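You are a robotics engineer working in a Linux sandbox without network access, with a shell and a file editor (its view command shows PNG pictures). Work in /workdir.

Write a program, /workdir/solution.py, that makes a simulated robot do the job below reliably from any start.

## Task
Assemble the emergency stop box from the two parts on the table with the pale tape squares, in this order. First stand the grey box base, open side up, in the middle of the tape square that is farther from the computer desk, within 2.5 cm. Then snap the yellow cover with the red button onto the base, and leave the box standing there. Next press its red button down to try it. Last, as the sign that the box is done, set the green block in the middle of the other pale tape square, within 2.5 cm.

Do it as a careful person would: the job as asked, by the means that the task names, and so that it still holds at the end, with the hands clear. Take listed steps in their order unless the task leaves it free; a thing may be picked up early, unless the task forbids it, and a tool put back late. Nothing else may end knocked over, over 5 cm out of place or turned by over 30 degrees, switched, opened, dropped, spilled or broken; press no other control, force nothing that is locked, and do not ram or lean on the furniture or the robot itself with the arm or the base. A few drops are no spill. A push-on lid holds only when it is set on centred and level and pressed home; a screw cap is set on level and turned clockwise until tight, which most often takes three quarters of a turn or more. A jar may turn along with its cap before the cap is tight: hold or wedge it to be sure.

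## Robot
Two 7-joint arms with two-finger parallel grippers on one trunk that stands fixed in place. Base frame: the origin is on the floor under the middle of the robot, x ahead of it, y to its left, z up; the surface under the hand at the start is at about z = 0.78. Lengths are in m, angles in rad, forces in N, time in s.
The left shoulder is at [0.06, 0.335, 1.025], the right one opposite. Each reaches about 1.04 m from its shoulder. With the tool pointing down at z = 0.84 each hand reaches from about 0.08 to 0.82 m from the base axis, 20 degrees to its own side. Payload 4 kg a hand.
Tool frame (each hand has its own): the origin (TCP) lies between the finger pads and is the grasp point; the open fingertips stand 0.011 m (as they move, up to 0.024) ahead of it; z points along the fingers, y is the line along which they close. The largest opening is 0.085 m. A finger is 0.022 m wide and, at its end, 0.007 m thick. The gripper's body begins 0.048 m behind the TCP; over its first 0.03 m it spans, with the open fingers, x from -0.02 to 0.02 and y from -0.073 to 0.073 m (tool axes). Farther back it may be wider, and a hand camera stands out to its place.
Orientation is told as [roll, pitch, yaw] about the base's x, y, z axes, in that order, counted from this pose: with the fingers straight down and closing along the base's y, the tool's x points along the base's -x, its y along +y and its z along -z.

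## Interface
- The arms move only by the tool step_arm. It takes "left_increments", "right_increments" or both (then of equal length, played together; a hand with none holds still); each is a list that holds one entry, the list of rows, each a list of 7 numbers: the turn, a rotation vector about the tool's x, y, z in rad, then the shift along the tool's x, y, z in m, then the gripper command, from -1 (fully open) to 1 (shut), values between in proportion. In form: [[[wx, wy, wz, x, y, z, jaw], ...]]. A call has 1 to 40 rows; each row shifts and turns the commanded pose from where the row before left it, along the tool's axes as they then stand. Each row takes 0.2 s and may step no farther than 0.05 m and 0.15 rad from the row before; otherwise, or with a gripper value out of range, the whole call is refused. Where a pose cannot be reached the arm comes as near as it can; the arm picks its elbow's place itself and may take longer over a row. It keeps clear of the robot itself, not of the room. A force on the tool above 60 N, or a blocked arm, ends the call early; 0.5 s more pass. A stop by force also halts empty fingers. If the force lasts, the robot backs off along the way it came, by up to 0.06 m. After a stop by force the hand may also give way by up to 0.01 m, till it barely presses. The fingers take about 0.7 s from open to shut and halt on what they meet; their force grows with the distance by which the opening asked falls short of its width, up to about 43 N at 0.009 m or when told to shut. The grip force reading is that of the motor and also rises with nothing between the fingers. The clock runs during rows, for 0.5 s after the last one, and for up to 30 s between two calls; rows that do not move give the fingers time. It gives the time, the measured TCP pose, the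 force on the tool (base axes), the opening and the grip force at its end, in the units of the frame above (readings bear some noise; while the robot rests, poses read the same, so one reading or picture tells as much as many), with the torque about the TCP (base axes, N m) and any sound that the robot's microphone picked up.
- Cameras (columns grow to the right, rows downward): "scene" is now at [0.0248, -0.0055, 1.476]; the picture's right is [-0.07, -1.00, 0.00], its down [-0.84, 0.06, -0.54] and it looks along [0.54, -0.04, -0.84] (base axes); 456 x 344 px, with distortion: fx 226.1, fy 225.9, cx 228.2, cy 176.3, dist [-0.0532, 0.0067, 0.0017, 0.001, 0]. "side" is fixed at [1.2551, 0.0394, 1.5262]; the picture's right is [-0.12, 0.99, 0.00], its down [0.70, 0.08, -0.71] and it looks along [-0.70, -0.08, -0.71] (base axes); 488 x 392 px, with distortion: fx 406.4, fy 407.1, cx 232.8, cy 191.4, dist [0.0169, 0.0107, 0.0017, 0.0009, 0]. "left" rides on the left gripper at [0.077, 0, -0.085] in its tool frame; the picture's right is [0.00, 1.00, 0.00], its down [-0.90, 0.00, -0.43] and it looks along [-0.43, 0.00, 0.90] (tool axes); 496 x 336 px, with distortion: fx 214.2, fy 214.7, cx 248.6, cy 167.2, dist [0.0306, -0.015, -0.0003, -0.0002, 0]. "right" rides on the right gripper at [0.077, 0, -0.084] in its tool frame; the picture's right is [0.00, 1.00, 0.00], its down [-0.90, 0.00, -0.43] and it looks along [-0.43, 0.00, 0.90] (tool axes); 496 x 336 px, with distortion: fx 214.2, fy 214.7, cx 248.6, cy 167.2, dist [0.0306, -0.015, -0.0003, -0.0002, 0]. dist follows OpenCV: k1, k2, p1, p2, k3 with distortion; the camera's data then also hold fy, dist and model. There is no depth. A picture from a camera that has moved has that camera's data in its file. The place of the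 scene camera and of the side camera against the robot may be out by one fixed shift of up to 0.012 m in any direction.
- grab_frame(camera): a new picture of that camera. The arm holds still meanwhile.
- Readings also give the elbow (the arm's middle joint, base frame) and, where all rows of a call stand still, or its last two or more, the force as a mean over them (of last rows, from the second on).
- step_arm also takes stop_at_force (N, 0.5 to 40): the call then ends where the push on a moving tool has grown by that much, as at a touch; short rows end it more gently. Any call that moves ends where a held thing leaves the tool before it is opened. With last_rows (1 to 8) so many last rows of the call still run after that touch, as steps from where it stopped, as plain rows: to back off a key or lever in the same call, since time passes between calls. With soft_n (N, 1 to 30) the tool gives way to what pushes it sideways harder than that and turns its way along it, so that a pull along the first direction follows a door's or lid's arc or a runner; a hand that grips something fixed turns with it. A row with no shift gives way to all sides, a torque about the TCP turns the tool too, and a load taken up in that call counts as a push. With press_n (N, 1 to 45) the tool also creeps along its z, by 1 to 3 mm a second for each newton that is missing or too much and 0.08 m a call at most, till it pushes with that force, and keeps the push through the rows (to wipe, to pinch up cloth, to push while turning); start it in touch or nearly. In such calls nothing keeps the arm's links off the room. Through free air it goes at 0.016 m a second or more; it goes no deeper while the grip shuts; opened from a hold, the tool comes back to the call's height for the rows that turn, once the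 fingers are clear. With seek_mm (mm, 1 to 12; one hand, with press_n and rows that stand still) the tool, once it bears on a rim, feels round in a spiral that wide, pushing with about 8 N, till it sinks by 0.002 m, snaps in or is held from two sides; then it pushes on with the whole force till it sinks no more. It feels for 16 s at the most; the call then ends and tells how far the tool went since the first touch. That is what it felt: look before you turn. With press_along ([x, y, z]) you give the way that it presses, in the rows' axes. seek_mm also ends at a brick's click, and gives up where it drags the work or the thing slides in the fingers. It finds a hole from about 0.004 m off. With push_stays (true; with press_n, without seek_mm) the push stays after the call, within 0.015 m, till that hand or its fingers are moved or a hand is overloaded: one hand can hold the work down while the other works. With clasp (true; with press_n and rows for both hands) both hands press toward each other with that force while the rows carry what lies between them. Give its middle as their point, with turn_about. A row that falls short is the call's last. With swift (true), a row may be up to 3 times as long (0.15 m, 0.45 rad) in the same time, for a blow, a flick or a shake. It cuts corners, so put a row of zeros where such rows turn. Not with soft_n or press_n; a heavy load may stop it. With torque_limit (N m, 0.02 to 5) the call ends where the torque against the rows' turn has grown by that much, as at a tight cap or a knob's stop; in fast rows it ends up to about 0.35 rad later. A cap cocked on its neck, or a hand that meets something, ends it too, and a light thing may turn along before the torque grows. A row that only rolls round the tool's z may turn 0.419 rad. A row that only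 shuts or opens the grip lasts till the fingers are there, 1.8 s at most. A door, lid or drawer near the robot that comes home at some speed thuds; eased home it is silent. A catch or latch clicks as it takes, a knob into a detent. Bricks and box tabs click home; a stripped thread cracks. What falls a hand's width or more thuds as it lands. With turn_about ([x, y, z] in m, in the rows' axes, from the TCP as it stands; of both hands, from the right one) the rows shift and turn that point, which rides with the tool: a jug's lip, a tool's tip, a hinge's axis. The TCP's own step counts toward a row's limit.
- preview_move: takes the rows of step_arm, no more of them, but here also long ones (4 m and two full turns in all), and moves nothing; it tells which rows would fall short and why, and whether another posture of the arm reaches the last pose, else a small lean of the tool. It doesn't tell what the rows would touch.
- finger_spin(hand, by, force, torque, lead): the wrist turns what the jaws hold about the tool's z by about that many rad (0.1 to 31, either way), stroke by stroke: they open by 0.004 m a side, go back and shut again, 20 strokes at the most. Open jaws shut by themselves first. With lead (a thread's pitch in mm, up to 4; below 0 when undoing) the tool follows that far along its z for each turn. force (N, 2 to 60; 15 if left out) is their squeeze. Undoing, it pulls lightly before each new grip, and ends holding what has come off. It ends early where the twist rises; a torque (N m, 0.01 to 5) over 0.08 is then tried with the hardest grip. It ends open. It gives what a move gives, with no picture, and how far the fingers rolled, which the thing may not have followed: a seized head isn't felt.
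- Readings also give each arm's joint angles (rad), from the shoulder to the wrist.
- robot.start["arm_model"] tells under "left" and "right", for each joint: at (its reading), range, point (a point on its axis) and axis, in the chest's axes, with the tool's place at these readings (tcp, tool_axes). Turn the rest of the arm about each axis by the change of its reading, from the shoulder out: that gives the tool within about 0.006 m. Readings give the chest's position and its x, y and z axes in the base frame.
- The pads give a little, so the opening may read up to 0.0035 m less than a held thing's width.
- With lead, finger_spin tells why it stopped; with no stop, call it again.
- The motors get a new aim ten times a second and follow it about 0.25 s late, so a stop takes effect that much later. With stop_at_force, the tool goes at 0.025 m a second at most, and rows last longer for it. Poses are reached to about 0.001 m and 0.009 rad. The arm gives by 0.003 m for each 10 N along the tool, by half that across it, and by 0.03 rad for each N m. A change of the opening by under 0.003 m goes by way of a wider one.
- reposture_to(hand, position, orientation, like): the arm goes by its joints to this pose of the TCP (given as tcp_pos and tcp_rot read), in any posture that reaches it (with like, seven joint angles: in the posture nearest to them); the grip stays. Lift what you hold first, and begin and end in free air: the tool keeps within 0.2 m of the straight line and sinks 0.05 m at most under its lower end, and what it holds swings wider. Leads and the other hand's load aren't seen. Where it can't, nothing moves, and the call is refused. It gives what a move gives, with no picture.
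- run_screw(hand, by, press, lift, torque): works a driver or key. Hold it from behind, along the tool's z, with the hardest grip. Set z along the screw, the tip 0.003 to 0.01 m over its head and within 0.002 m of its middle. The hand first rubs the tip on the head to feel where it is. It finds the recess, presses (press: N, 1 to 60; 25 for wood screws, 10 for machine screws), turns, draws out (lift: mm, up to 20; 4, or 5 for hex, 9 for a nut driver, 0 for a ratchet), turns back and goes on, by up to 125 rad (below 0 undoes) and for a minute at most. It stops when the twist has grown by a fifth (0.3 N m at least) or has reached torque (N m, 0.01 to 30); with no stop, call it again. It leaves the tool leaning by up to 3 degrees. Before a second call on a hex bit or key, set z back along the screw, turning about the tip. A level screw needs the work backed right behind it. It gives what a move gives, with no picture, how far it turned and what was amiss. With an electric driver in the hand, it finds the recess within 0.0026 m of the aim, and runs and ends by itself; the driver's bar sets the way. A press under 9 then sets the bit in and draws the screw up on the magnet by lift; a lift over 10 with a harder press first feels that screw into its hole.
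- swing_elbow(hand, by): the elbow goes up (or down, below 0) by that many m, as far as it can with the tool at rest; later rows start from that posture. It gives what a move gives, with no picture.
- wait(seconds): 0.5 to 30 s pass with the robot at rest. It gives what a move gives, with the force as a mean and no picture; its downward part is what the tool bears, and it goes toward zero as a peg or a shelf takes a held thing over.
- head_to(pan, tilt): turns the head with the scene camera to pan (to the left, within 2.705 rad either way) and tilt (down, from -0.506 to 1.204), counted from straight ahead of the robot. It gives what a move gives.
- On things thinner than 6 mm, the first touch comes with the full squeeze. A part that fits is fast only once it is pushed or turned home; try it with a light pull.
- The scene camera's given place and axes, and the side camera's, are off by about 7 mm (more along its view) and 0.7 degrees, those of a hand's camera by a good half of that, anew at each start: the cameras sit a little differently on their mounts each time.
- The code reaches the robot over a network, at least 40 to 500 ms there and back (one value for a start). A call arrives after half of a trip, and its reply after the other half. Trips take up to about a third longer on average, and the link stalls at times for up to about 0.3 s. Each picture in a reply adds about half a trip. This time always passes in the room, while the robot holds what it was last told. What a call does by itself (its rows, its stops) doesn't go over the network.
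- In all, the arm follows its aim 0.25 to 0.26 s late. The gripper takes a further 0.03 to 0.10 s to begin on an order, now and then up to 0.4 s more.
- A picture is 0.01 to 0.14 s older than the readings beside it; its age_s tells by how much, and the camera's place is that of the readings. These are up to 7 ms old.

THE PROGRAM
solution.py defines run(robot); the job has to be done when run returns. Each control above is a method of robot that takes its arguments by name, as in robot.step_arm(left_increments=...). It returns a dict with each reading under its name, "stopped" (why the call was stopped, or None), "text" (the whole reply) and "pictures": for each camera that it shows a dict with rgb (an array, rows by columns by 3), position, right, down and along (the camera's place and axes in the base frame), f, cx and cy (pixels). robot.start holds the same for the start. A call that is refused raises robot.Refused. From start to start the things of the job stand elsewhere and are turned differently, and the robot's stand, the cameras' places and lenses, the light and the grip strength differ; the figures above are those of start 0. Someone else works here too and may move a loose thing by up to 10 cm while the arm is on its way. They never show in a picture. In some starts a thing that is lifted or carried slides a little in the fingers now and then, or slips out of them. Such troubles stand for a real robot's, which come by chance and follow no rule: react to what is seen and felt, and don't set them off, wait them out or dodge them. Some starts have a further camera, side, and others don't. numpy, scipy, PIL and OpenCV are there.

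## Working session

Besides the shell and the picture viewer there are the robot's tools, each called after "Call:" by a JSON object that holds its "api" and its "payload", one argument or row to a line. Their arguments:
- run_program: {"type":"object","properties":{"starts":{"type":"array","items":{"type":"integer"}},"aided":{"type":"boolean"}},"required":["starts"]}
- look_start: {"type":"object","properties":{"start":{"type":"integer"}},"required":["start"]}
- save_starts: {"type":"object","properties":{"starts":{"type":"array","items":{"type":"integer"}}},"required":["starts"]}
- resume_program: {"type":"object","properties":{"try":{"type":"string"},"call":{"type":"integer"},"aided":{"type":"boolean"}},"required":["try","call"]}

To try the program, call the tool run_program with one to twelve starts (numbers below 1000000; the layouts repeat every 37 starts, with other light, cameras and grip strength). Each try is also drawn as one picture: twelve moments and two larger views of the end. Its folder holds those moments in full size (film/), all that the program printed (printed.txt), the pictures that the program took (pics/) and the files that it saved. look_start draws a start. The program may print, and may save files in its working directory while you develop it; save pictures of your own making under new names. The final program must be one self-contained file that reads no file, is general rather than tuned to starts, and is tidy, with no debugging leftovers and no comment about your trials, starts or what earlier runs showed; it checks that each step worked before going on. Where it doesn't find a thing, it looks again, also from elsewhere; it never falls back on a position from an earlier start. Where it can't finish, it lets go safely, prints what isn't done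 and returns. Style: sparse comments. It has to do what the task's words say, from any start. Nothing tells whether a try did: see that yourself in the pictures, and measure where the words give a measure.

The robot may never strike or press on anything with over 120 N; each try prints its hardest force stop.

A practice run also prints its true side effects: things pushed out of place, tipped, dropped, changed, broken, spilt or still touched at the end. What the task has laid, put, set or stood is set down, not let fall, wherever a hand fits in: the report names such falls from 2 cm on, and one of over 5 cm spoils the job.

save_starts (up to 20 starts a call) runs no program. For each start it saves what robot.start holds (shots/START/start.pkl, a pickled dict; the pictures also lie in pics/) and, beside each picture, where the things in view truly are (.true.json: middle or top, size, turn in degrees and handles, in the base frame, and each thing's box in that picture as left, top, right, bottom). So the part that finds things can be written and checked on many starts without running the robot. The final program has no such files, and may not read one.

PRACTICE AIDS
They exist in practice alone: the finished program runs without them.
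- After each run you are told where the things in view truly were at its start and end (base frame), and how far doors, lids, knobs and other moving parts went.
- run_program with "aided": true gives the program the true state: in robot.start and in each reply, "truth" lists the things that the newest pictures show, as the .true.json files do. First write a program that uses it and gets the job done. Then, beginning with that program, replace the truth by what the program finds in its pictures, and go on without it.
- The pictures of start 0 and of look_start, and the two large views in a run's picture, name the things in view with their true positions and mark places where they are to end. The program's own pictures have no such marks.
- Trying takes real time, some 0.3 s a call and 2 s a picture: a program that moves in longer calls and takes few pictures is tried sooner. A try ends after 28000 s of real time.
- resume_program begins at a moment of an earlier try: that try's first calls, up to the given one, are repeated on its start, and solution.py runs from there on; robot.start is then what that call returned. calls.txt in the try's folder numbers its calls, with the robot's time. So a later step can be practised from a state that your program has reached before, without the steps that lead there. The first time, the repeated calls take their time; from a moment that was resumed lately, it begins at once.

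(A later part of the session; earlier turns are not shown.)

```bash
cd /workdir; cat > dev/mont.py <<'E'
import sys,cv2,numpy as np
def mont(files,out,cols=3,scale=1.0,labels=None):
    ims=[cv2.imread(f) if isinstance(f,str) else f for f in files]
    ims=[cv2.resize(i,None,fx=scale,fy=scale,interpolation=cv2.INTER_CUBIC) for i in ims]
    h=max(i.shape[0] for i in ims);w=max(i.shape[1] for i in ims)
    rows=(len(ims)+cols-1)//cols
    M=np.zeros((rows*h,cols*w,3),np.uint8)
    for k,i in enumerate(ims):
        r,c=divmod(k,cols);M[r*h:r*h+i.shape[0],c*w:c*w+i.shape[1]]=i
        if labels: cv2.putText(M,str(labels[k]),(c*w+4,r*h+16),0,0.5,(255,0,255),1)
    cv2.imwrite(out,M)
if __name__=='__main__':
    mont(sys.argv[4:],sys.argv[1],int(sys.argv[2]),float(sys.argv[3]),[f[-28:] for f in sys.argv[4:]])
E
python3 dev/mont.py dev/m1.png 4 1 shots/{0,1,2,3,4,5,6,7,8,9,10,11}/pics/000_side.png
python3 dev/mont.py dev/m2.png 4 1 shots/{0,1,2,3,4,5,6,7,8,9,10,11}/pics/000_scene.png
python3 dev/mont.py dev/m3.png 2 2 shots/0/pics/000_{scene,side,left,right}.png
```

```text
(no output)
```

View /workdir/dev/m1.png

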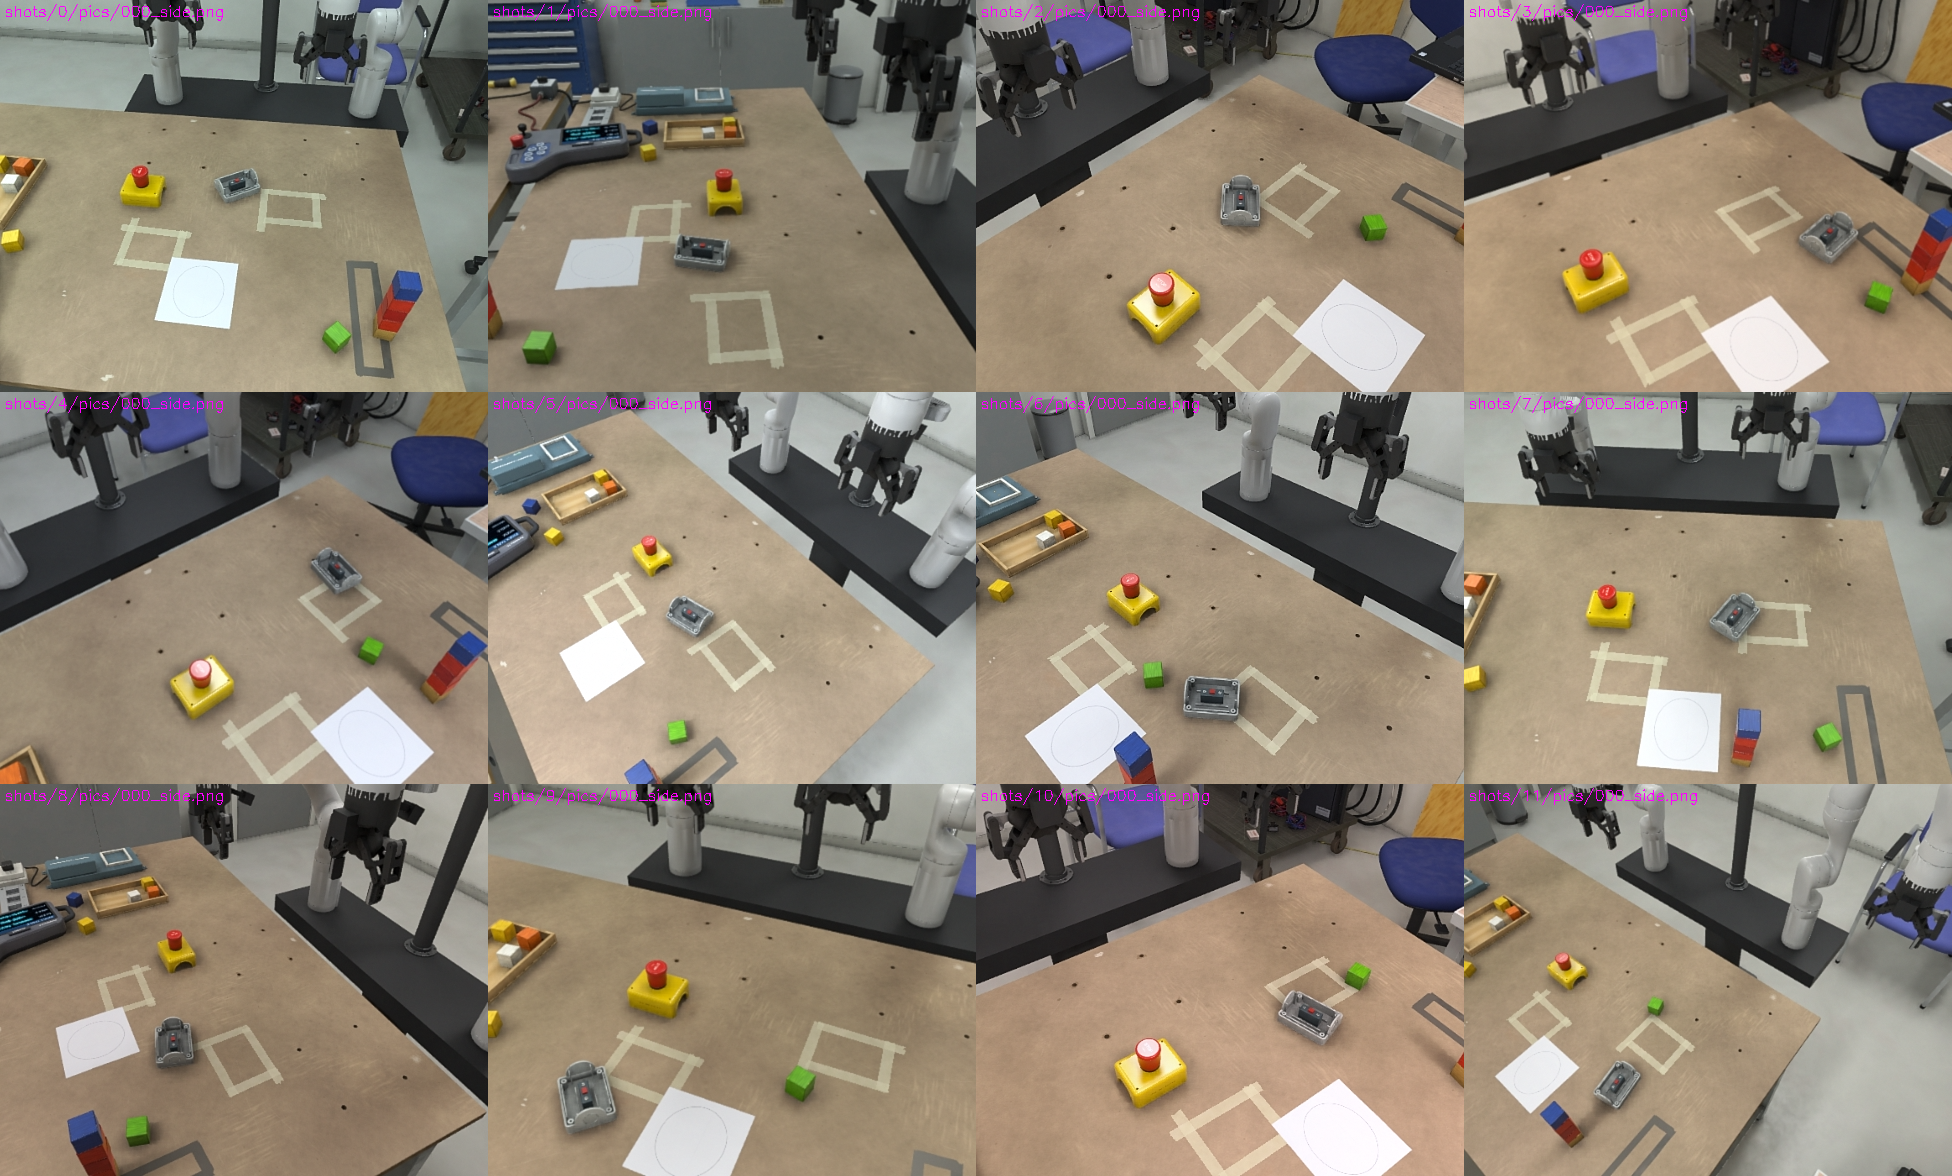

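View /workdir/dev/m2.png

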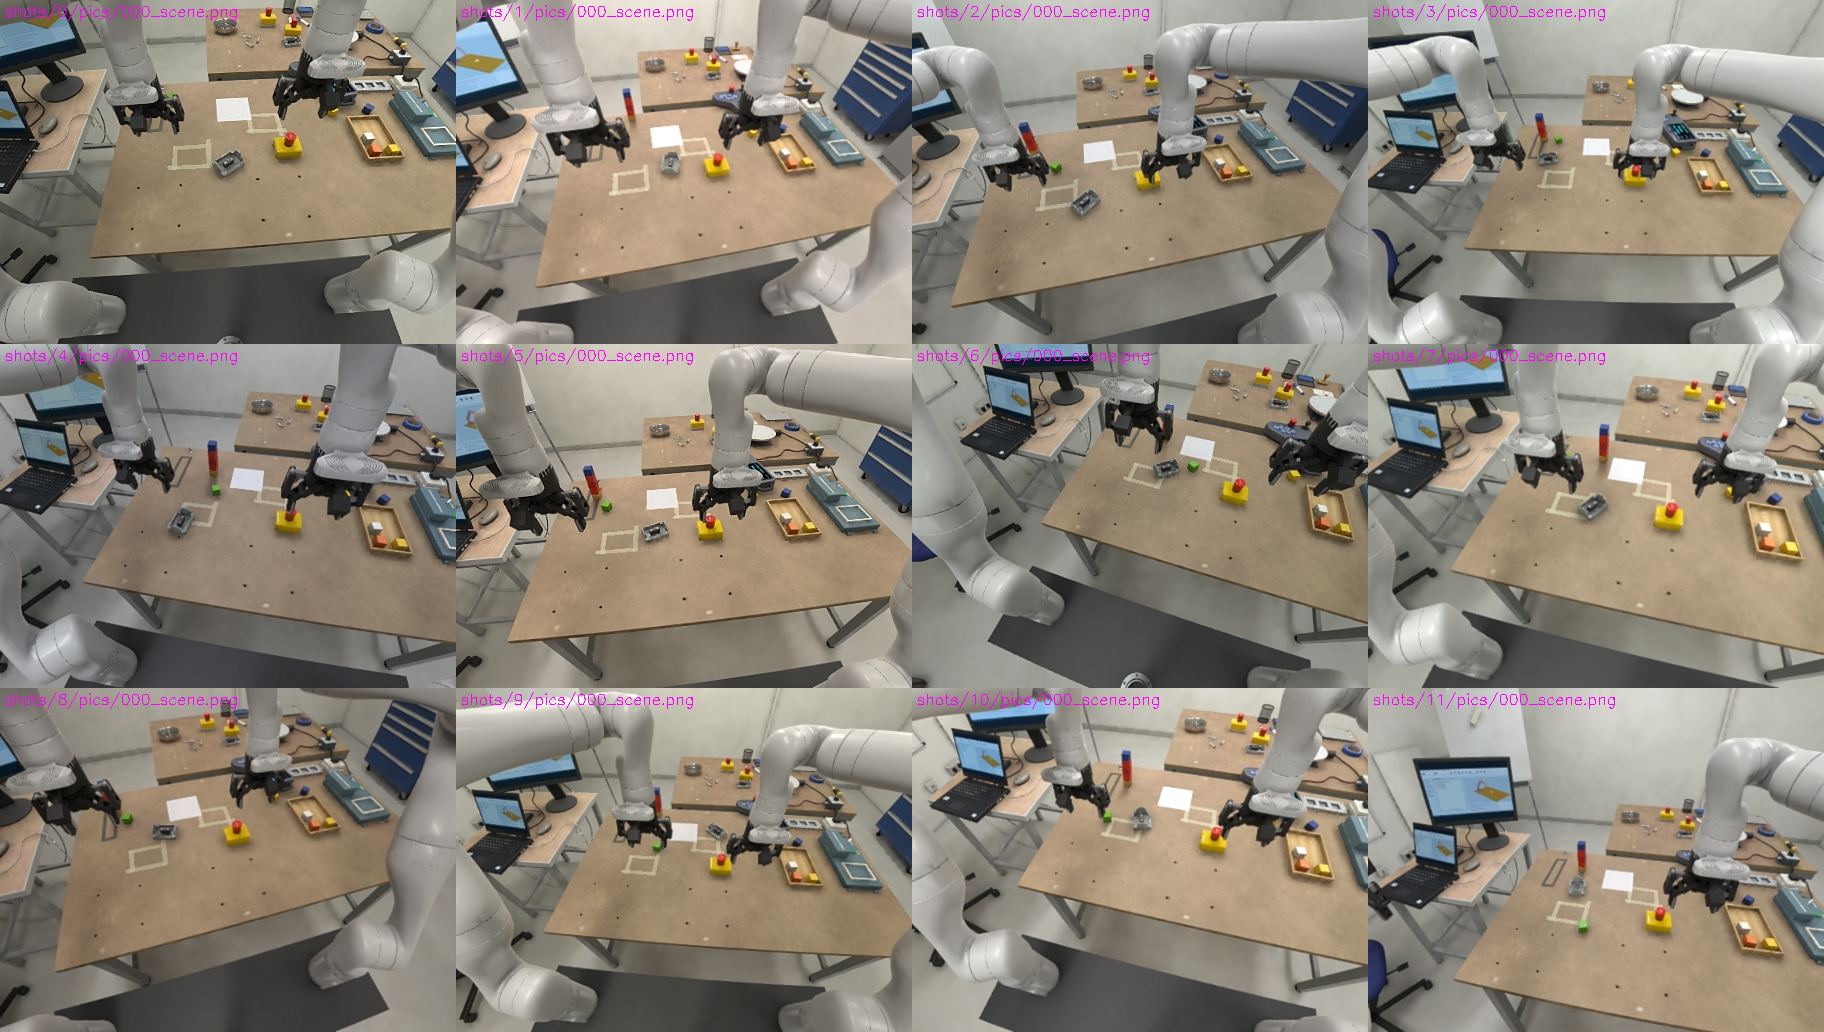

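View /workdir/dev/m3.png

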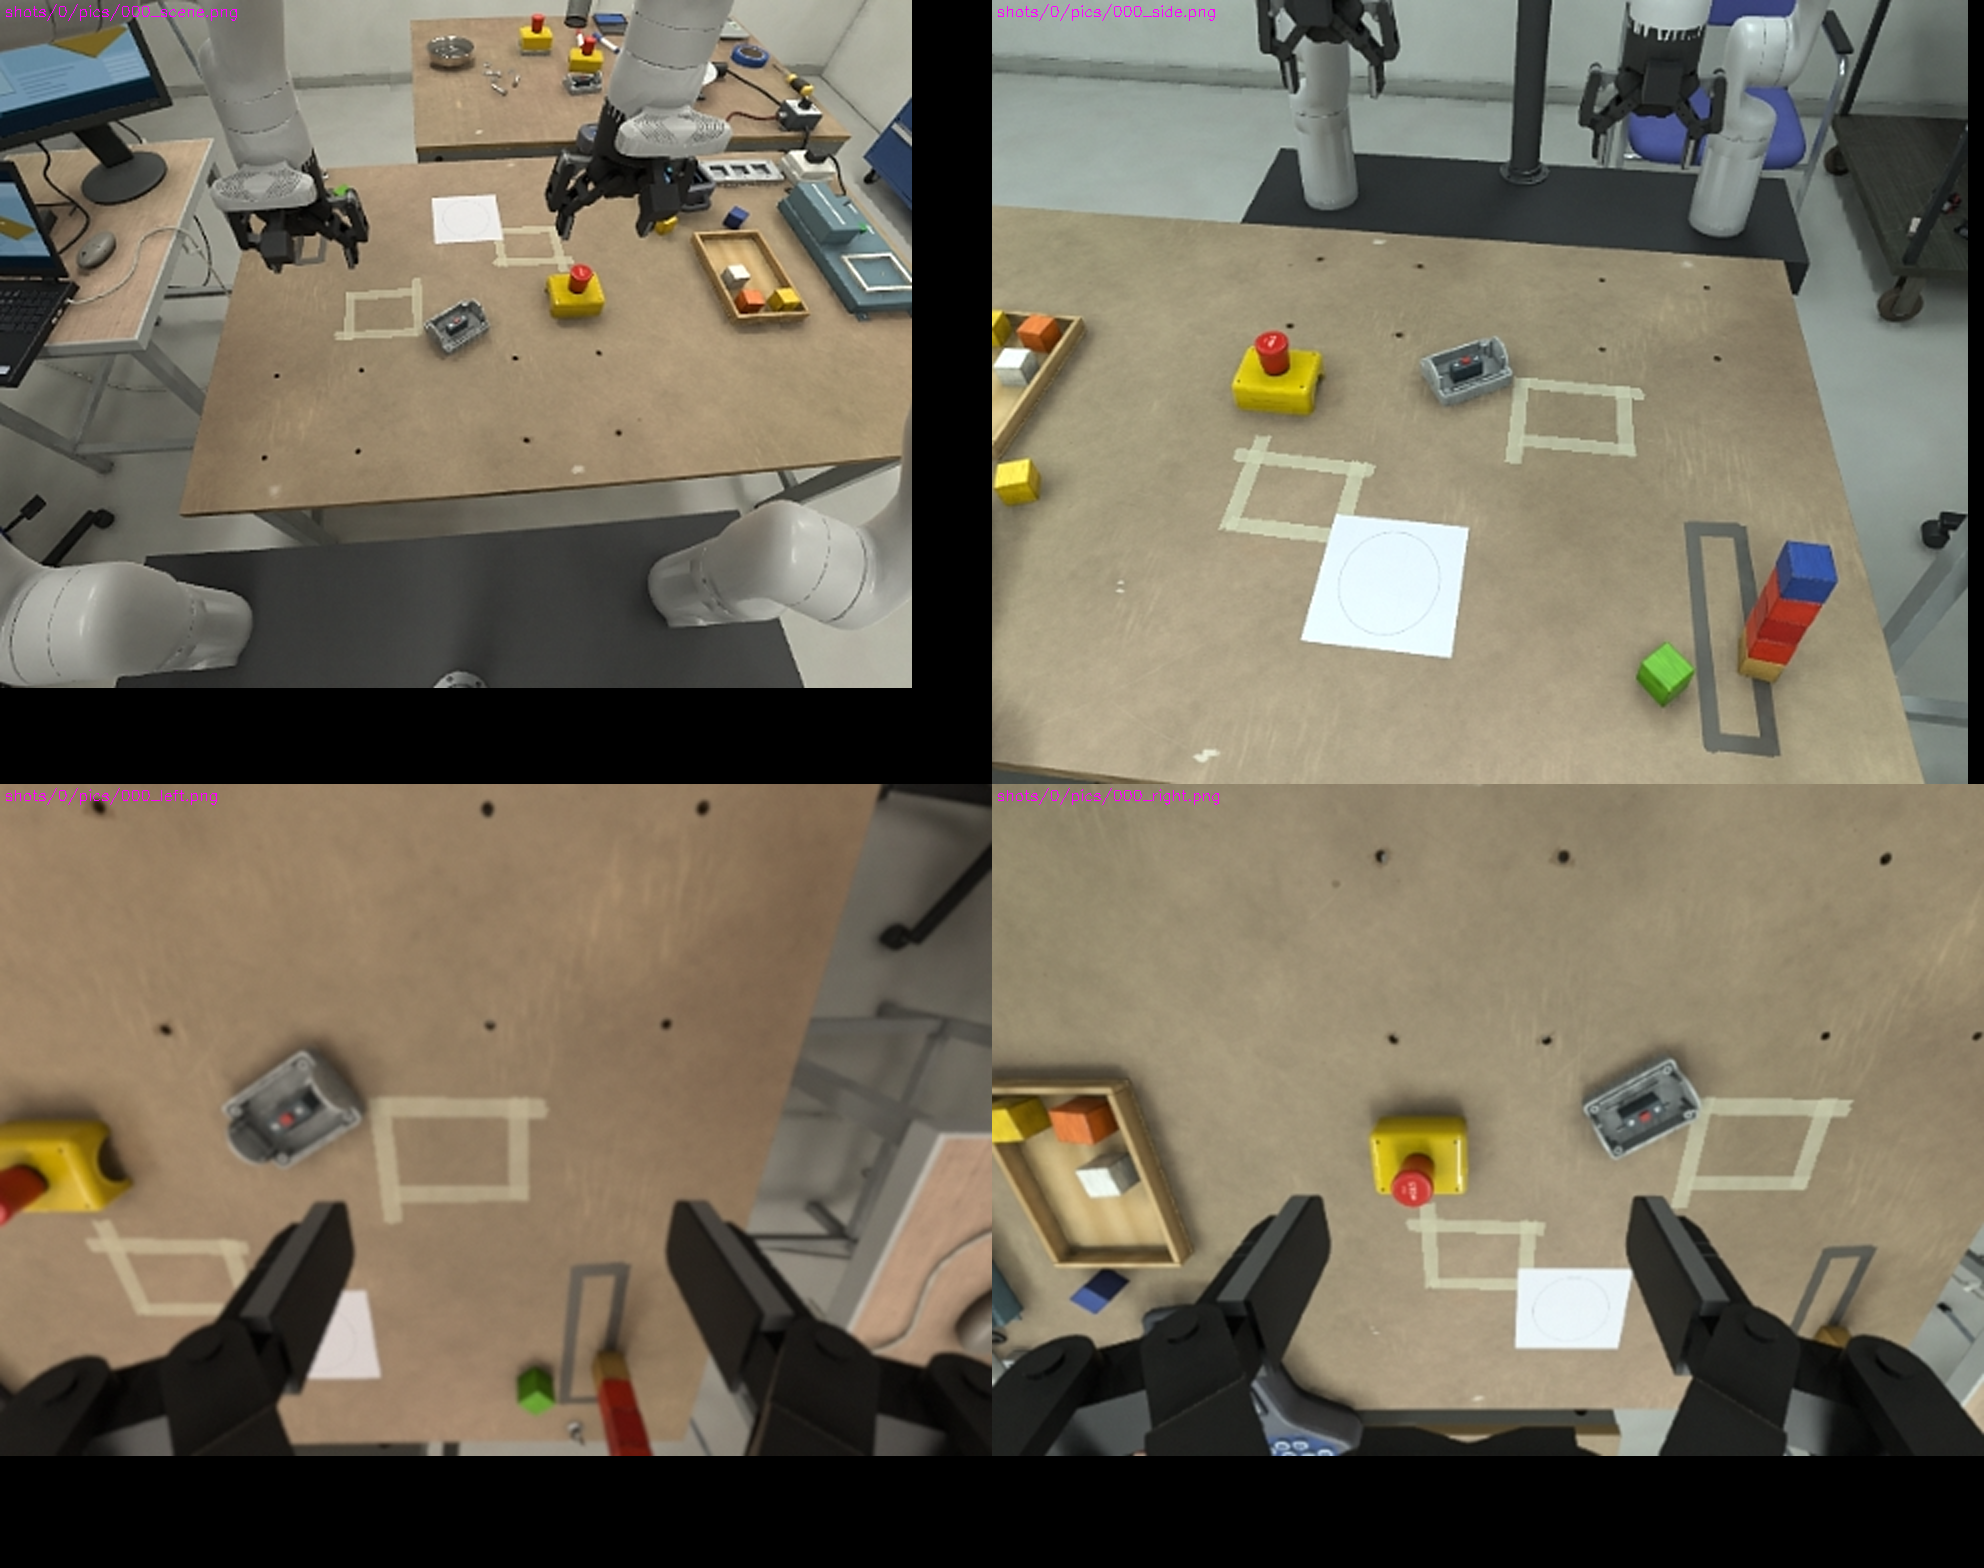

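```bash
cd /workdir; cat > dev/lib0.py <<'E'
import numpy as np, pickle, math
from scipy.spatial.transform import Rotation as Rot
R0=np.diag([-1.,1,-1])
def rv(v): return Rot.from_rotvec(v).as_matrix()
def Rz(a): return rv([0,0,a])
def Ry(a): return rv([0,a,0])
def toR(rpy): return Rot.from_euler('xyz',rpy).as_matrix()@R0
def torpy(R): return Rot.from_matrix(R@R0.T).as_euler('xyz')
class B:
    def __init__(s,robot):
        s.r=robot;s.last=robot.start;s.jaw={'left':-1,'right':-1};s.log=[]
    def pose(s,h): return np.array(s.last[h+'_tcp_pos']),toR(s.last[h+'_tcp_rot'])
    def rows(s,h,way,jaw=None,step=0.04,ang=0.14):
        p,R=s.pose(h);rows=[]
        if jaw is not None:s.jaw[h]=jaw
        for q,Q in way:
            q=np.array(q,float)
            w=Rot.from_matrix(R.T@Q).as_rotvec()
            n=max(1,int(math.ceil(max(np.linalg.norm(q-p)/step,np.linalg.norm(w)/ang))))
            d=(q-p)/n
            for i in range(n):
                rows.append([*map(float,w/n),*map(float,R.T@d),float(s.jaw[h])]);R=R@rv(w/n)
            p=q
        return rows
    def go(s,h,way,jaw=None,step=0.04,ang=0.14,**k):
        rows=s.rows(h,way,jaw,step,ang)
        for i in range(0,len(rows),40):
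            s.last=s.r.step_arm(**{h+'_increments':[rows[i:i+40]]},**k)
            if s.last['stopped']:print('STOP',s.last['stopped']);break
        p,R=s.pose(h)
        print(h,'err',np.round((p-way[-1][0])*1000,1),np.round(Rot.from_matrix(R@way[-1][1].T).as_rotvec(),3),'t',s.last['time_s'],'q',s.last[h+'_joint angles'],'F',s.last[h+'_wrist_force'],list(s.last.get('pictures',{})))
        return s.last
    def grip(s,h,jaw):
        s.jaw[h]=jaw
        s.last=s.r.step_arm(**{h+'_increments':[[[0,0,0,0,0,0,jaw]]]})
        print('grip',s.last[h+'_width'],s.last[h+'_grasp_force'],s.last[h+'_wrist_force'],s.last['time_s'])
    def snap(s,c,tag=''):
        d=s.r.grab_frame(camera=c);s.log.append((tag,c,d,{k:v for k,v in s.last.items() if k!='pictures'}));return d
    def save(s,n='log.pkl'): pickle.dump(s.log,open(n,'wb'))
def truth(d):
    return {t['name']:t for t in (d['truth']['things'] if isinstance(d['truth'],dict) else d['truth'])}
E
cat dev/lib0.py > solution.py; cat >> solution.py <<'E'
def run(robot):
    b=B(robot)
    T=truth(robot.start)
    print(list(T))
    p,R=b.pose('left')
    b.go('left',[([0.35,0.45,1.1],R)])
    print(b.last['text'])
    base=np.array(T['switch box base']['centre']);cov=np.array(T['switch box cover']['centre'])
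    yb=np.radians(T['switch box base']['yaw']+180)
    for name,c,y0,z in(('base',base,yb,0.86),('cover',cov,0,0.90)):
        for k,(yaw,lean,dz) in enumerate(((0,0,0),(np.pi/2,0,0),(np.pi,0,0),(np.pi,0.45,0),(np.pi/2,0.45,0),(np.pi/2,-0.4,0),(0,-0.4,0))):
            Q=Rz(y0+yaw)@Ry(lean)@R0
            cam=Q@np.array([0.077,0,-0.085]);al=Q@np.array([-0.43,0,0.9])
            p=np.array([c[0],c[1],0.81])-al*(0.17 if name=='base' else 0.2)-cam
            p[2]=max(p[2],z)
            if k==0: b.go('right',[(p+[0,0,0.1],Q)])
            b.go('right',[(p,Q)])
            d=b.snap('right',f'{name}{k}')
            if k==0: print(d.keys(),d['text'])
        p,R=b.pose('right');b.go('right',[(p+[0,0,0.1],R)])
    p,R=b.pose('right')
    r=robot.preview_move(right_increments=[[[0,0,0,-0.5,0,0,-1]]]);print(r)
    r=robot.head_to(pan=0.6,tilt=0.7);print(r.keys(),r.get('pictures',{}).keys())
    b.save()
E
```

```text
(no output)
```

Call:
{"api": "run_program", "payload": {
  "starts": [0],
  "aided": true
}}

```text
start 0: the program ran to its end; ended at 34 s after 35 calls; force stops 0; side effects: none; picture: runs/003_start0/film.png
truly, at the start (base frame, m): switch box base middle [0.518, -0.04, 0.802], turned -148.0 degrees; near tape square top [0.731, -0.213, 0.78], turned 0.0 degrees; red stop button middle [0.57, -0.27, 0.845], slid to 0.0 (shut 0.0, open 0.004); green wooden block middle [0.899, 0.188, 0.797], turned -136.0 degrees; far tape square top [0.568, 0.095, 0.78], turned 0.0 degrees; contact actuator middle [0.518, -0.04, 0.808], slid to -0.0 (shut 0.0, open 0.004); switch box cover middle [0.57, -0.27, 0.803], turned 0.0 degrees
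truly, at the end (base frame, m): switch box base middle [0.518, -0.04, 0.802], turned -148.0 degrees; near tape square top [0.731, -0.213, 0.78], turned 0.0 degrees; red stop button middle [0.57, -0.27, 0.845], slid to 0.0 (shut 0.0, open 0.004); green wooden block middle [0.899, 0.188, 0.797], turned -136.0 degrees; far tape square top [0.568, 0.095, 0.78], turned 0.0 degrees; switch box cover middle [0.57, -0.27, 0.803], turned 0.0 degrees; contact actuator middle [0.518, -0.04, 0.808], slid to -0.0 (shut 0.0, open 0.004); orange wooden block middle [0.527, -0.606, 0.802], turned -7.0 degrees; white wooden block middle [0.591, -0.604, 0.802], turned 5.0 degrees; yellow wooden block middle [0.76, -0.515, 0.797], turned 22.0 degrees; target sheet middle [0.824, -0.085, 0.78]; block tray middle [0.605, -0.64, 0.793], turned 0.0 degrees
truly, parts that move: red stop button slides from 0 (shut) to 4 (open) mm: 0 at the start, 0 to 0 on the way, 0 at the end; contact actuator slides from 0 (shut) to 4 (open) mm: -0 at the start, -0 to -0 on the way, -0 at the end
and would fall short: row 1 (row 1: joint 4, 7 at its end (1 is at the shoulder); short by 0.192 m and 0.0 rad; no clear posture reaches the last pose from here)', 'right hand would fall short': 'row 1 (row 1: joint 4, 7 at its end (1 is at the shoulder); short by 0.192 m and 0.0 rad; no clear posture reaches the last pose from here)', 'truth': [{'name': 'switch box base', 'centre': [0.518, -0.04, 0.802], 'size': [0.076, 0.098, 0.044], 'yaw': -148.0, 'tilt': 0, 'foot_top_z': [0.78, 0.824]}, {'name': 'near tape square', 'top': [0.731, -0.213, 0.78], 'size': [0.084, 0.112], 'yaw': 0.0}, {'name': 'red stop button', 'centre': [0.57, -0.27, 0.845], 'handles': [[0.57, -0.27, 0.858]], 'moves': 'slides', 'axis': [0.0,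 0.0, -1.0], 'now': 0.0, 'shut_open': [0.0, 0.004]}, {'name': 'green wooden block', 'centre': [0.899, 0.188, 0.797], 'size': [0.035, 0.035, 0.035], 'yaw': -136.0, 'tilt': 0, 'foot_top_z': [0.78, 0.815]}, {'name': 'far tape square', 'top': [0.568, 0.095, 0.78], 'size': [0.08, 0.124], 'yaw': 0.0}, {'name': 'switch box cover', 'centre': [0.57, -0.27, 0.803], 'size': [0.076, 0.098, 0.046], 'yaw': 0.0, 'tilt': 0, 'foot_top_z': [0.78, 0.825]}, {'name': 'contact actuator', 'centre': [0.518, -0.04, 0.808], 'moves': 'slides', 'axis': [0.0, 0.0, -1.0], 'now': -0.0, 'shut_open': [0.0, 0.004]}, {'name': 'orange wooden block', 'centre': [0.527, -0.606, 0.802], 'size': [0.035, 0.035, 0.035], 'yaw': -7.0, 'tilt': 0, 'foot_top_z': [0.785, 0.82]}, {'name': 'white wooden block', 'centre': [0.591, -0.604, 0.802], 'size': [0.035, 0.035, 0.035], 'yaw': 5.0, 'tilt': 0, 'foot_top_z': [0.785, 0.82]}, {'name': 'yellow wooden block', 'centre': [0.76, -0.515, 0.797], 'size': [0.035, 0.035, 0.035], 'yaw': 22.0, 'tilt': 0, 'foot_top_z': [0.78, 0.815]}, {'name': 'target sheet', 'centre': [0.824, -0.085, 0.78], 'corners': [[0.899, -0.011, 0.78], [0.749, -0.011, 0.78], [0.749, -0.159, 0.78], [0.899, -0.159, 0.78]], 'top_z': 0.781}, {'name': 'block tray', 'centre': [0.605, -0.64, 0.793], 'size': [0.23, 0.15, 0.026], 'yaw': 0.0, 'tilt': 0, 'foot_top_z': [0.78, 0.806]}], 'pictures': {}}
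dict_keys(['stopped', 'text', 'time_s', 'left_tcp_pos', 'left_tcp_rot', 'left_wrist_force', 'left_torque', 'left_width', 'left_grasp_force', 'left_joint angles', 'left_elbow', 'right_tcp_pos', 'right_tcp_rot', 'right_wrist_force', 'right_torque', 'right_width', 'right_grasp_force', 'right_joint angles', 'right_elbow', 'chest position', 'chest axes', 'head pan, tilt', 'truth', 'pictures']) dict_keys([])
```

```bash
cd /workdir; ls runs/003_start0 runs/003_start0/pics | head -50; cut -c1-420 runs/003_start0/printed.txt | head -70; python3 dev/mont.py dev/m1.png 4 1 runs/003_start0/pics/*right.png
```

```text
runs/003_start0:
calls.txt
film
film.png
log.pkl
pics
printed.txt
solution.py

runs/003_start0/pics:
000_left.json
000_left.png
000_right.json
000_right.png
000_scene.json
000_scene.png
000_side.json
000_side.png
005_right.json
005_right.png
007_right.json
007_right.png
010_right.json
010_right.png
012_right.json
012_right.png
014_right.json
014_right.png
016_right.json
016_right.png
019_right.json
019_right.png
023_right.json
023_right.png
026_right.json
026_right.png
028_right.json
028_right.png
030_right.json
030_right.png
032_right.json
032_right.png
034_right.json
034_right.png
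037_right.json
037_right.png
['switch box base', 'near tape square', 'red stop button', 'green wooden block', 'far tape square', 'contact actuator', 'switch box cover']
left err [-2.1 -1.9 -1.2] [-0.004 -0.004 -0.   ] t 3.0 q [-1.637, 0.424, -1.744, 1.667, 0.414, 1.55, 3.012] F [0.3, -0.8, 0.8] []
time_s: 3.0
left_tcp_pos: [0.3479, 0.4481, 1.0988]
left_tcp_rot: [-0.004, -0.004, 0.0]
left_wrist_force: [0.3, -0.8, 0.8]
left_torque: [0.07, 0.01, 0.04]
left_width: 0.0854
left_grasp_force: 0.0
left_joint angles: [-1.637, 0.424, -1.744, 1.667, 0.414, 1.55, 3.012]
left_elbow: [0.0374, 0.4965, 1.4103]
right_tcp_pos: [0.4136, -0.201, 1.1148]
right_tcp_rot: [0.0, 0.0, 0.0]
right_wrist_force: [0.5, 0.9, 0.3]
right_torque: [0.03, 0.0, 0.01]
right_width: 0.0853
right_grasp_force: 0.0
right_joint angles: [-0.534, 0.37, -1.276, 1.449, 0.353, 1.58, 2.423]
right_elbow: [0.1824, -0.4144, 1.4167]
left joints allow a turn about the tool's z of: [0.698, -6.283]
chest position: [-0.0001, -0.0002, 1.0247]
chest axes: [[1.0, 0.0, 0.0], [0.0, 1.0, 0.0001], [0.0, -0.0001, 1.0]]
head pan, tilt: [-0.068, 0.995]
right err [0.5 1.7 1.9] [-0.    -0.004 -0.004] t 5.7 q [0.086, 0.848, -1.098, 1.187, 0.737, 1.499, 2.637] F [-0.9, 0.0, 1.6] []
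right err [-2.2 -1.1 -2.8] [0.001 0.004 0.005] t 7.7 q [0.061, 0.962, -1.049, 1.37, 0.831, 1.281, 2.555] F [-1.1, -0.7, -0.1] []
dict_keys(['stopped', 'text', 'taken', 'truth', 'pictures']) taken
right err [ 2.7 -1.3 -0.8] [-0.003  0.005 -0.78 ] t 10.4 q [0.058, 1.517, -1.986, 1.367, 1.597, 1.988, 3.06] F [0.1, 0.4, -0.3] []
right err [ 3.9  4.2 -0.6] [-3.000e-03 -1.000e-03 -2.351e+00] t 11.6 q [0.058, 1.515, -1.984, 1.367, 1.597, 1.988, 3.058] F [0.2, -0.8, 0.2] []
right err [28.7 19.6  7.8] [ 0.328  0.464 -2.303] t 12.6 q [0.058, 1.515, -1.984, 1.367, 1.597, 1.988, 3.058] F [0.5, -0.1, -1.8] []
right err [ 18.1 -26.    7.8] [ 0.453  0.078 -0.767] t 13.7 q [0.058, 1.515, -1.984, 1.367, 1.597, 1.988, 3.058] F [0.3, 0.0, 0.2] []
right err [-11.5  21.5   3.1] [-0.407 -0.068 -0.769] t 14.8 q [0.058, 1.515, -1.984, 1.367, 1.597, 1.988, 3.058] F [0.5, -0.8, 0.1] []
right err [-0.3 -0.5  0.1] [ 0.    -0.    -0.001] t 17.0 q [-0.175, 1.426, -1.841, 1.929, 1.714, 1.628, 1.951] F [-0.1, -0.4, -0.2] []
right err [0.2 1.1 2.1] [-0.001  0.002  0.   ] t 18.6 q [-0.159, 1.258, -1.979, 1.775, 1.534, 1.717, 2.042] F [-0.2, 0.4, 0.8] []
right err [ 4.  -1.7 -1.2] [ 0.009 -0.002  0.   ] t 20.4 q [-0.496, 1.033, -1.642, 1.295, 1.059, 1.763, 2.269] F [-0.7, 0.1, 0.2] []
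right err [-3.7  1.5 -1.4] [-0.007 -0.002 -0.   ] t 21.7 q [-0.518, 1.152, -1.56, 1.503, 1.159, 1.595, 2.157] F [0.1, -0.2, -0.6] []
dict_keys(['stopped', 'text', 'taken', 'truth', 'pictures']) taken
right err [-5.2  3.5  0.3] [-0.003 -0.003 -0.576] t 24.5 q [-0.433, 1.487, -2.04, 1.48, 1.527, 2.047, 3.06] F [0.2, 0.9, 0.0] []
right err [-15.4  -5.5  -0.5] [-1.000e-03 -6.000e-03 -2.139e+00] t 25.5 q [-0.433, 1.487, -2.039, 1.485, 1.525, 2.046, 3.063] F [-0.4, 0.8, 0.2] []
right err [26.1 -4.8  4.5] [ 0.488  0.252 -2.092] t 26.5 q [-0.436, 1.487, -2.039, 1.497, 1.527, 2.042, 3.056] F [0.6, 0.3, -0.5] []
right err [ -8.1 -36.9   4.5] [ 0.427 -0.139 -0.546] t 27.5 q [-0.429, 1.484, -2.033, 1.499, 1.527, 2.046, 3.058] F [-1.0, 0.6, 0.6] []
right err [-9.2 40.7  4.5] [-0.401  0.098 -0.554] t 28.6 q [-0.433, 1.484, -2.033, 1.503, 1.524, 2.046, 3.056] F [-0.5, 0.4, -0.3] []
right err [ 0.2 -0.8 -0.5] [0.005 0.006 0.002] t 31.0 q [-0.651, 1.271, -1.824, 2.046, 1.578, 1.59, 1.714] F [-0.3, -0.3, -0.3] []
right err [-0.3  1.   1.7] [-0.     0.     0.003] t 32.5 q [-0.663, 1.115, -1.981, 1.871, 1.389, 1.684, 1.843] F [-0.1, 0.4, 0.2] []
{'stopped': None, 'text': 'right hand would fall short: row 1 (row 1: joint 4, 7 at its end (1 is at the shoulder); short by 0.192 m and 0.0 rad; no clear posture reaches the last pose from here)', 'right hand would fall short': 'row 1 (row 1: joint 4, 7 at its end (1 is at the shoulder); short by 0.192 m and 0.0 rad; no clear posture reaches the last pose from here)', 'truth': [{'name': 'switch box base', 'centre': 
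dict_keys(['stopped', 'text', 'time_s', 'left_tcp_pos', 'left_tcp_rot', 'left_wrist_force', 'left_torque', 'left_width', 'left_grasp_force', 'left_joint angles', 'left_elbow', 'right_tcp_pos', 'right_tcp_rot', 'right_wrist_force', 'right_torque', 'right_width', 'right_grasp_force', 'right_joint angles', 'right_elbow', 'chest position', 'chest axes', 'head pan, tilt', 'truth', 'pictures']) dict_keys([])
```

View /workdir/dev/m1.png

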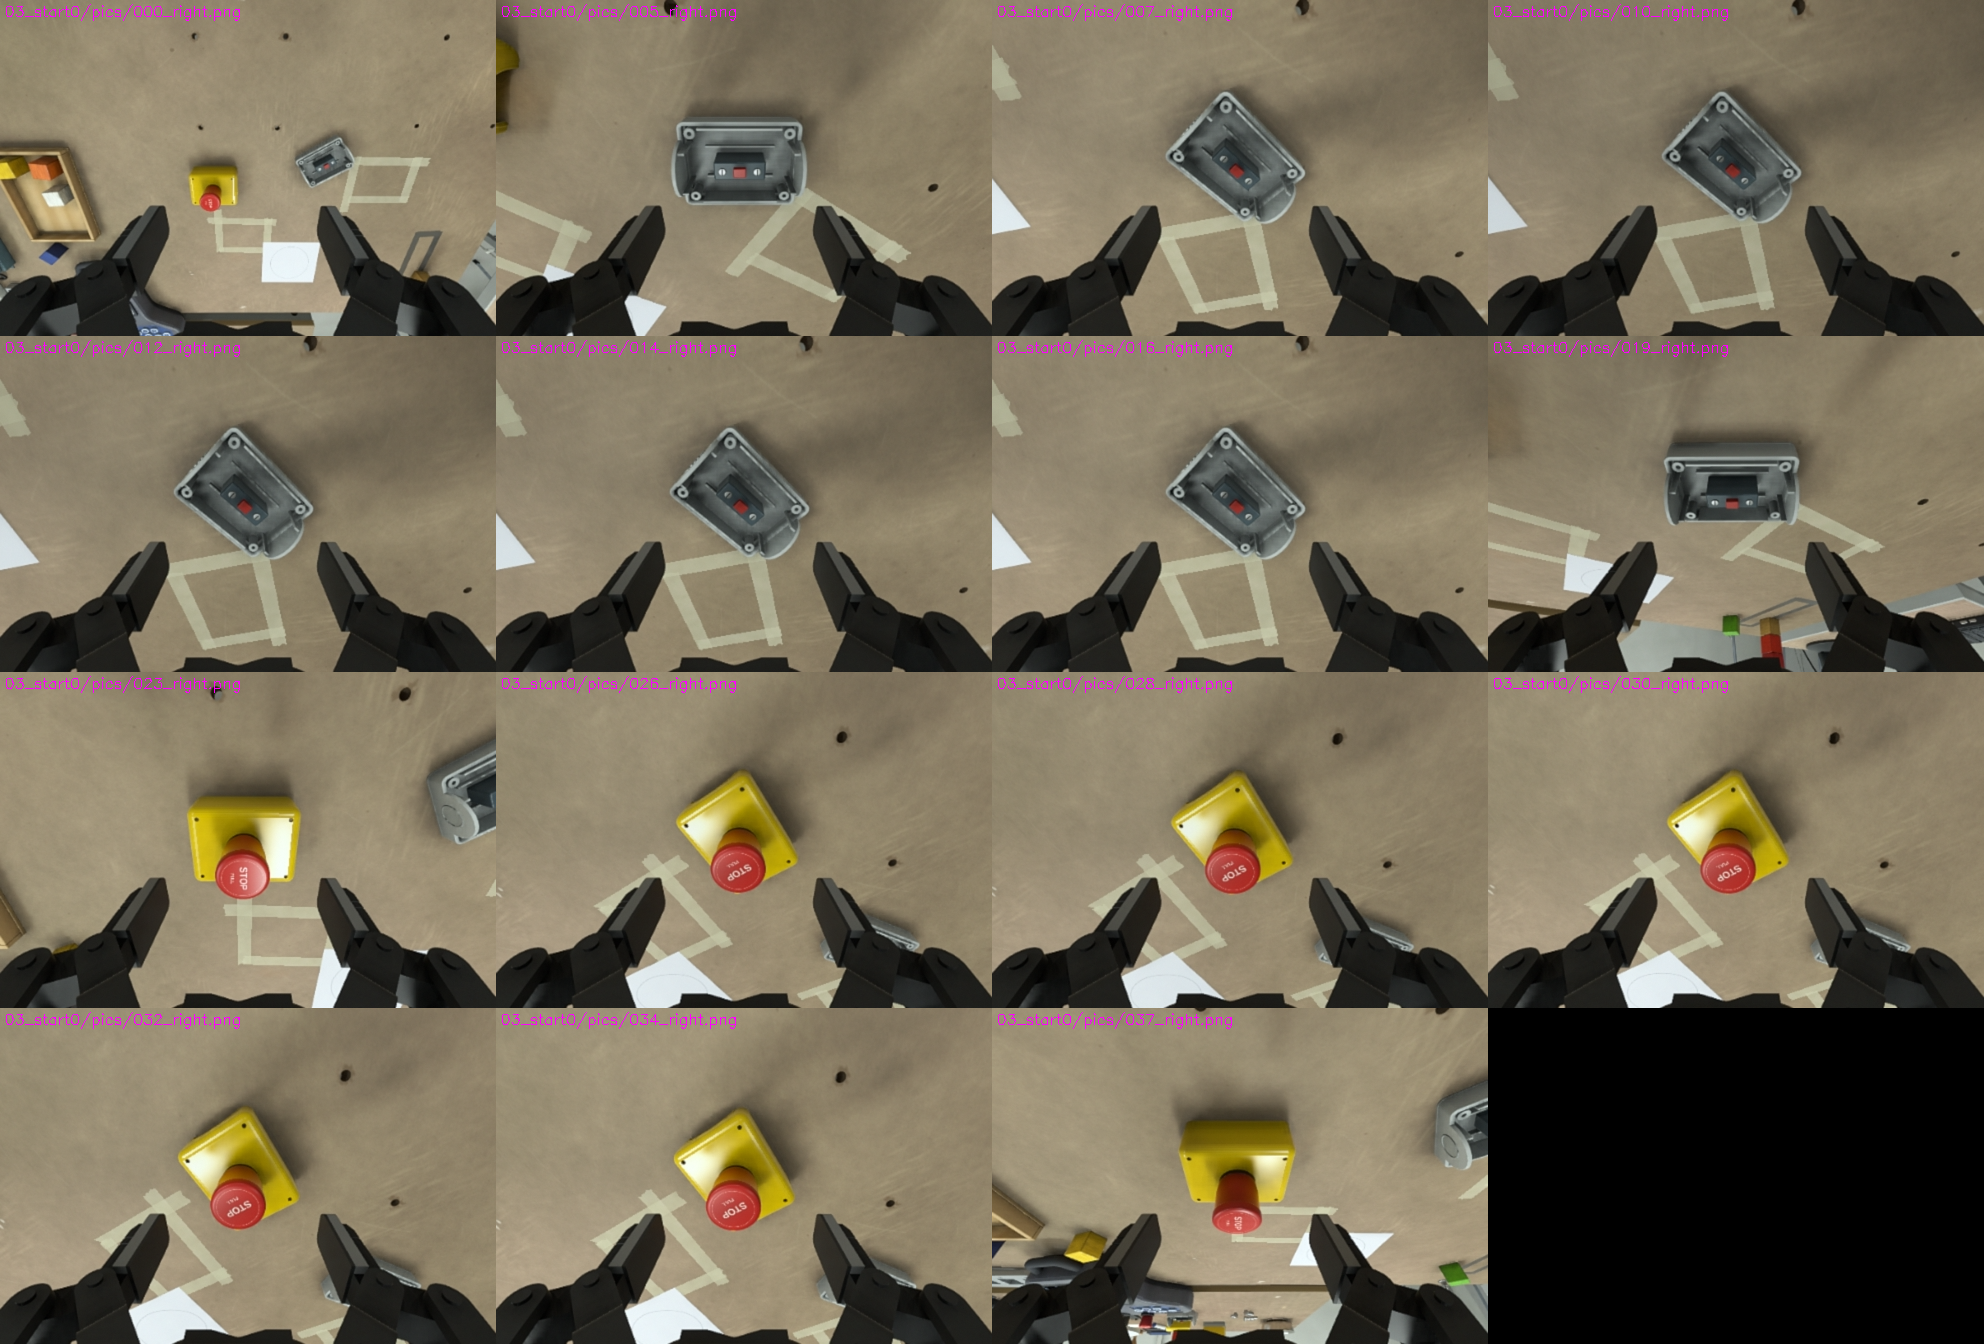

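```bash
cd /workdir; cat dev/lib0.py > solution.py; cat >> solution.py <<'E'
def run(robot):
    b=B(robot)
    T=truth(robot.start)
    p,R=b.pose('left')
    b.go('left',[([0.35,0.45,1.1],Rz(-1.5)@R)])
    for i in range(3):
        b.last=robot.wait(seconds=0.5);print(b.last['left_tcp_pos'],b.last['left_tcp_rot'])
    for i in range(3):
        b.last=robot.step_arm(left_increments=[[[0,0,0,0,0,0,-1]]]);print(b.last['left_tcp_pos'],b.last['left_tcp_rot'])
    for d in (0.04,-0.04,0.04,-0.04,0.002,0.002,-0.002,-0.002,0.0005,0.0005,0.0005):
        b.last=robot.step_arm(left_increments=[[[0,0,0,d,0,0,-1]]]);print(d,b.last['left_tcp_pos'],b.last['left_tcp_rot'],b.last['time_s'])
        b.last=robot.wait(seconds=0.5);print('   ',b.last['left_tcp_pos'],b.last['left_tcp_rot'])
    base=np.array(T['switch box base']['centre']);cov=np.array(T['switch box cover']['centre'])
    yb=np.radians(T['switch box base']['yaw']+180)
    for name,c,y0,z in(('base',base,yb,0.85),('cover',cov,0,0.88)):
        for k,(yaw,lean) in enumerate(((0,0),(0,-0.6),(-np.pi/4,-0.3),(-np.pi/2,-0.6),(-np.pi/2,0),(-np.pi/2,0.45),(-np.pi,0.45),(-np.pi,0),(-np.pi,-0.5),(-1.5*np.pi,-0.5),(-1.5*np.pi,0))):
            Q=Rz(y0+yaw)@Ry(lean)@R0
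            cam=Q@np.array([0.077,0,-0.085]);al=Q@np.array([-0.43,0,0.9])
            p=np.array([c[0],c[1],0.81])-al*(0.15 if name=='base' else 0.17)-cam
            p[2]=max(p[2],z)
            q,R=b.pose('right')
            if k==0 and name=='cover':
                b.go('right',[([0.55,-0.2,1.0],Rz(-2.5)@R0),([0.55,-0.2,1.0],Rz(-0.5)@R0)]);q,R=b.pose('right')
            b.go('right',[([*q[:2],max(q[2],0.91)],R),([*p[:2],0.91],Q),(p,Q)])
            b.last=robot.wait(seconds=0.5)
            d=b.snap('right',f'{name}{k}')
        p,R=b.pose('right');b.go('right',[(p+[0,0,0.1],R)])
    b.save()
E
```

```text
(no output)
```

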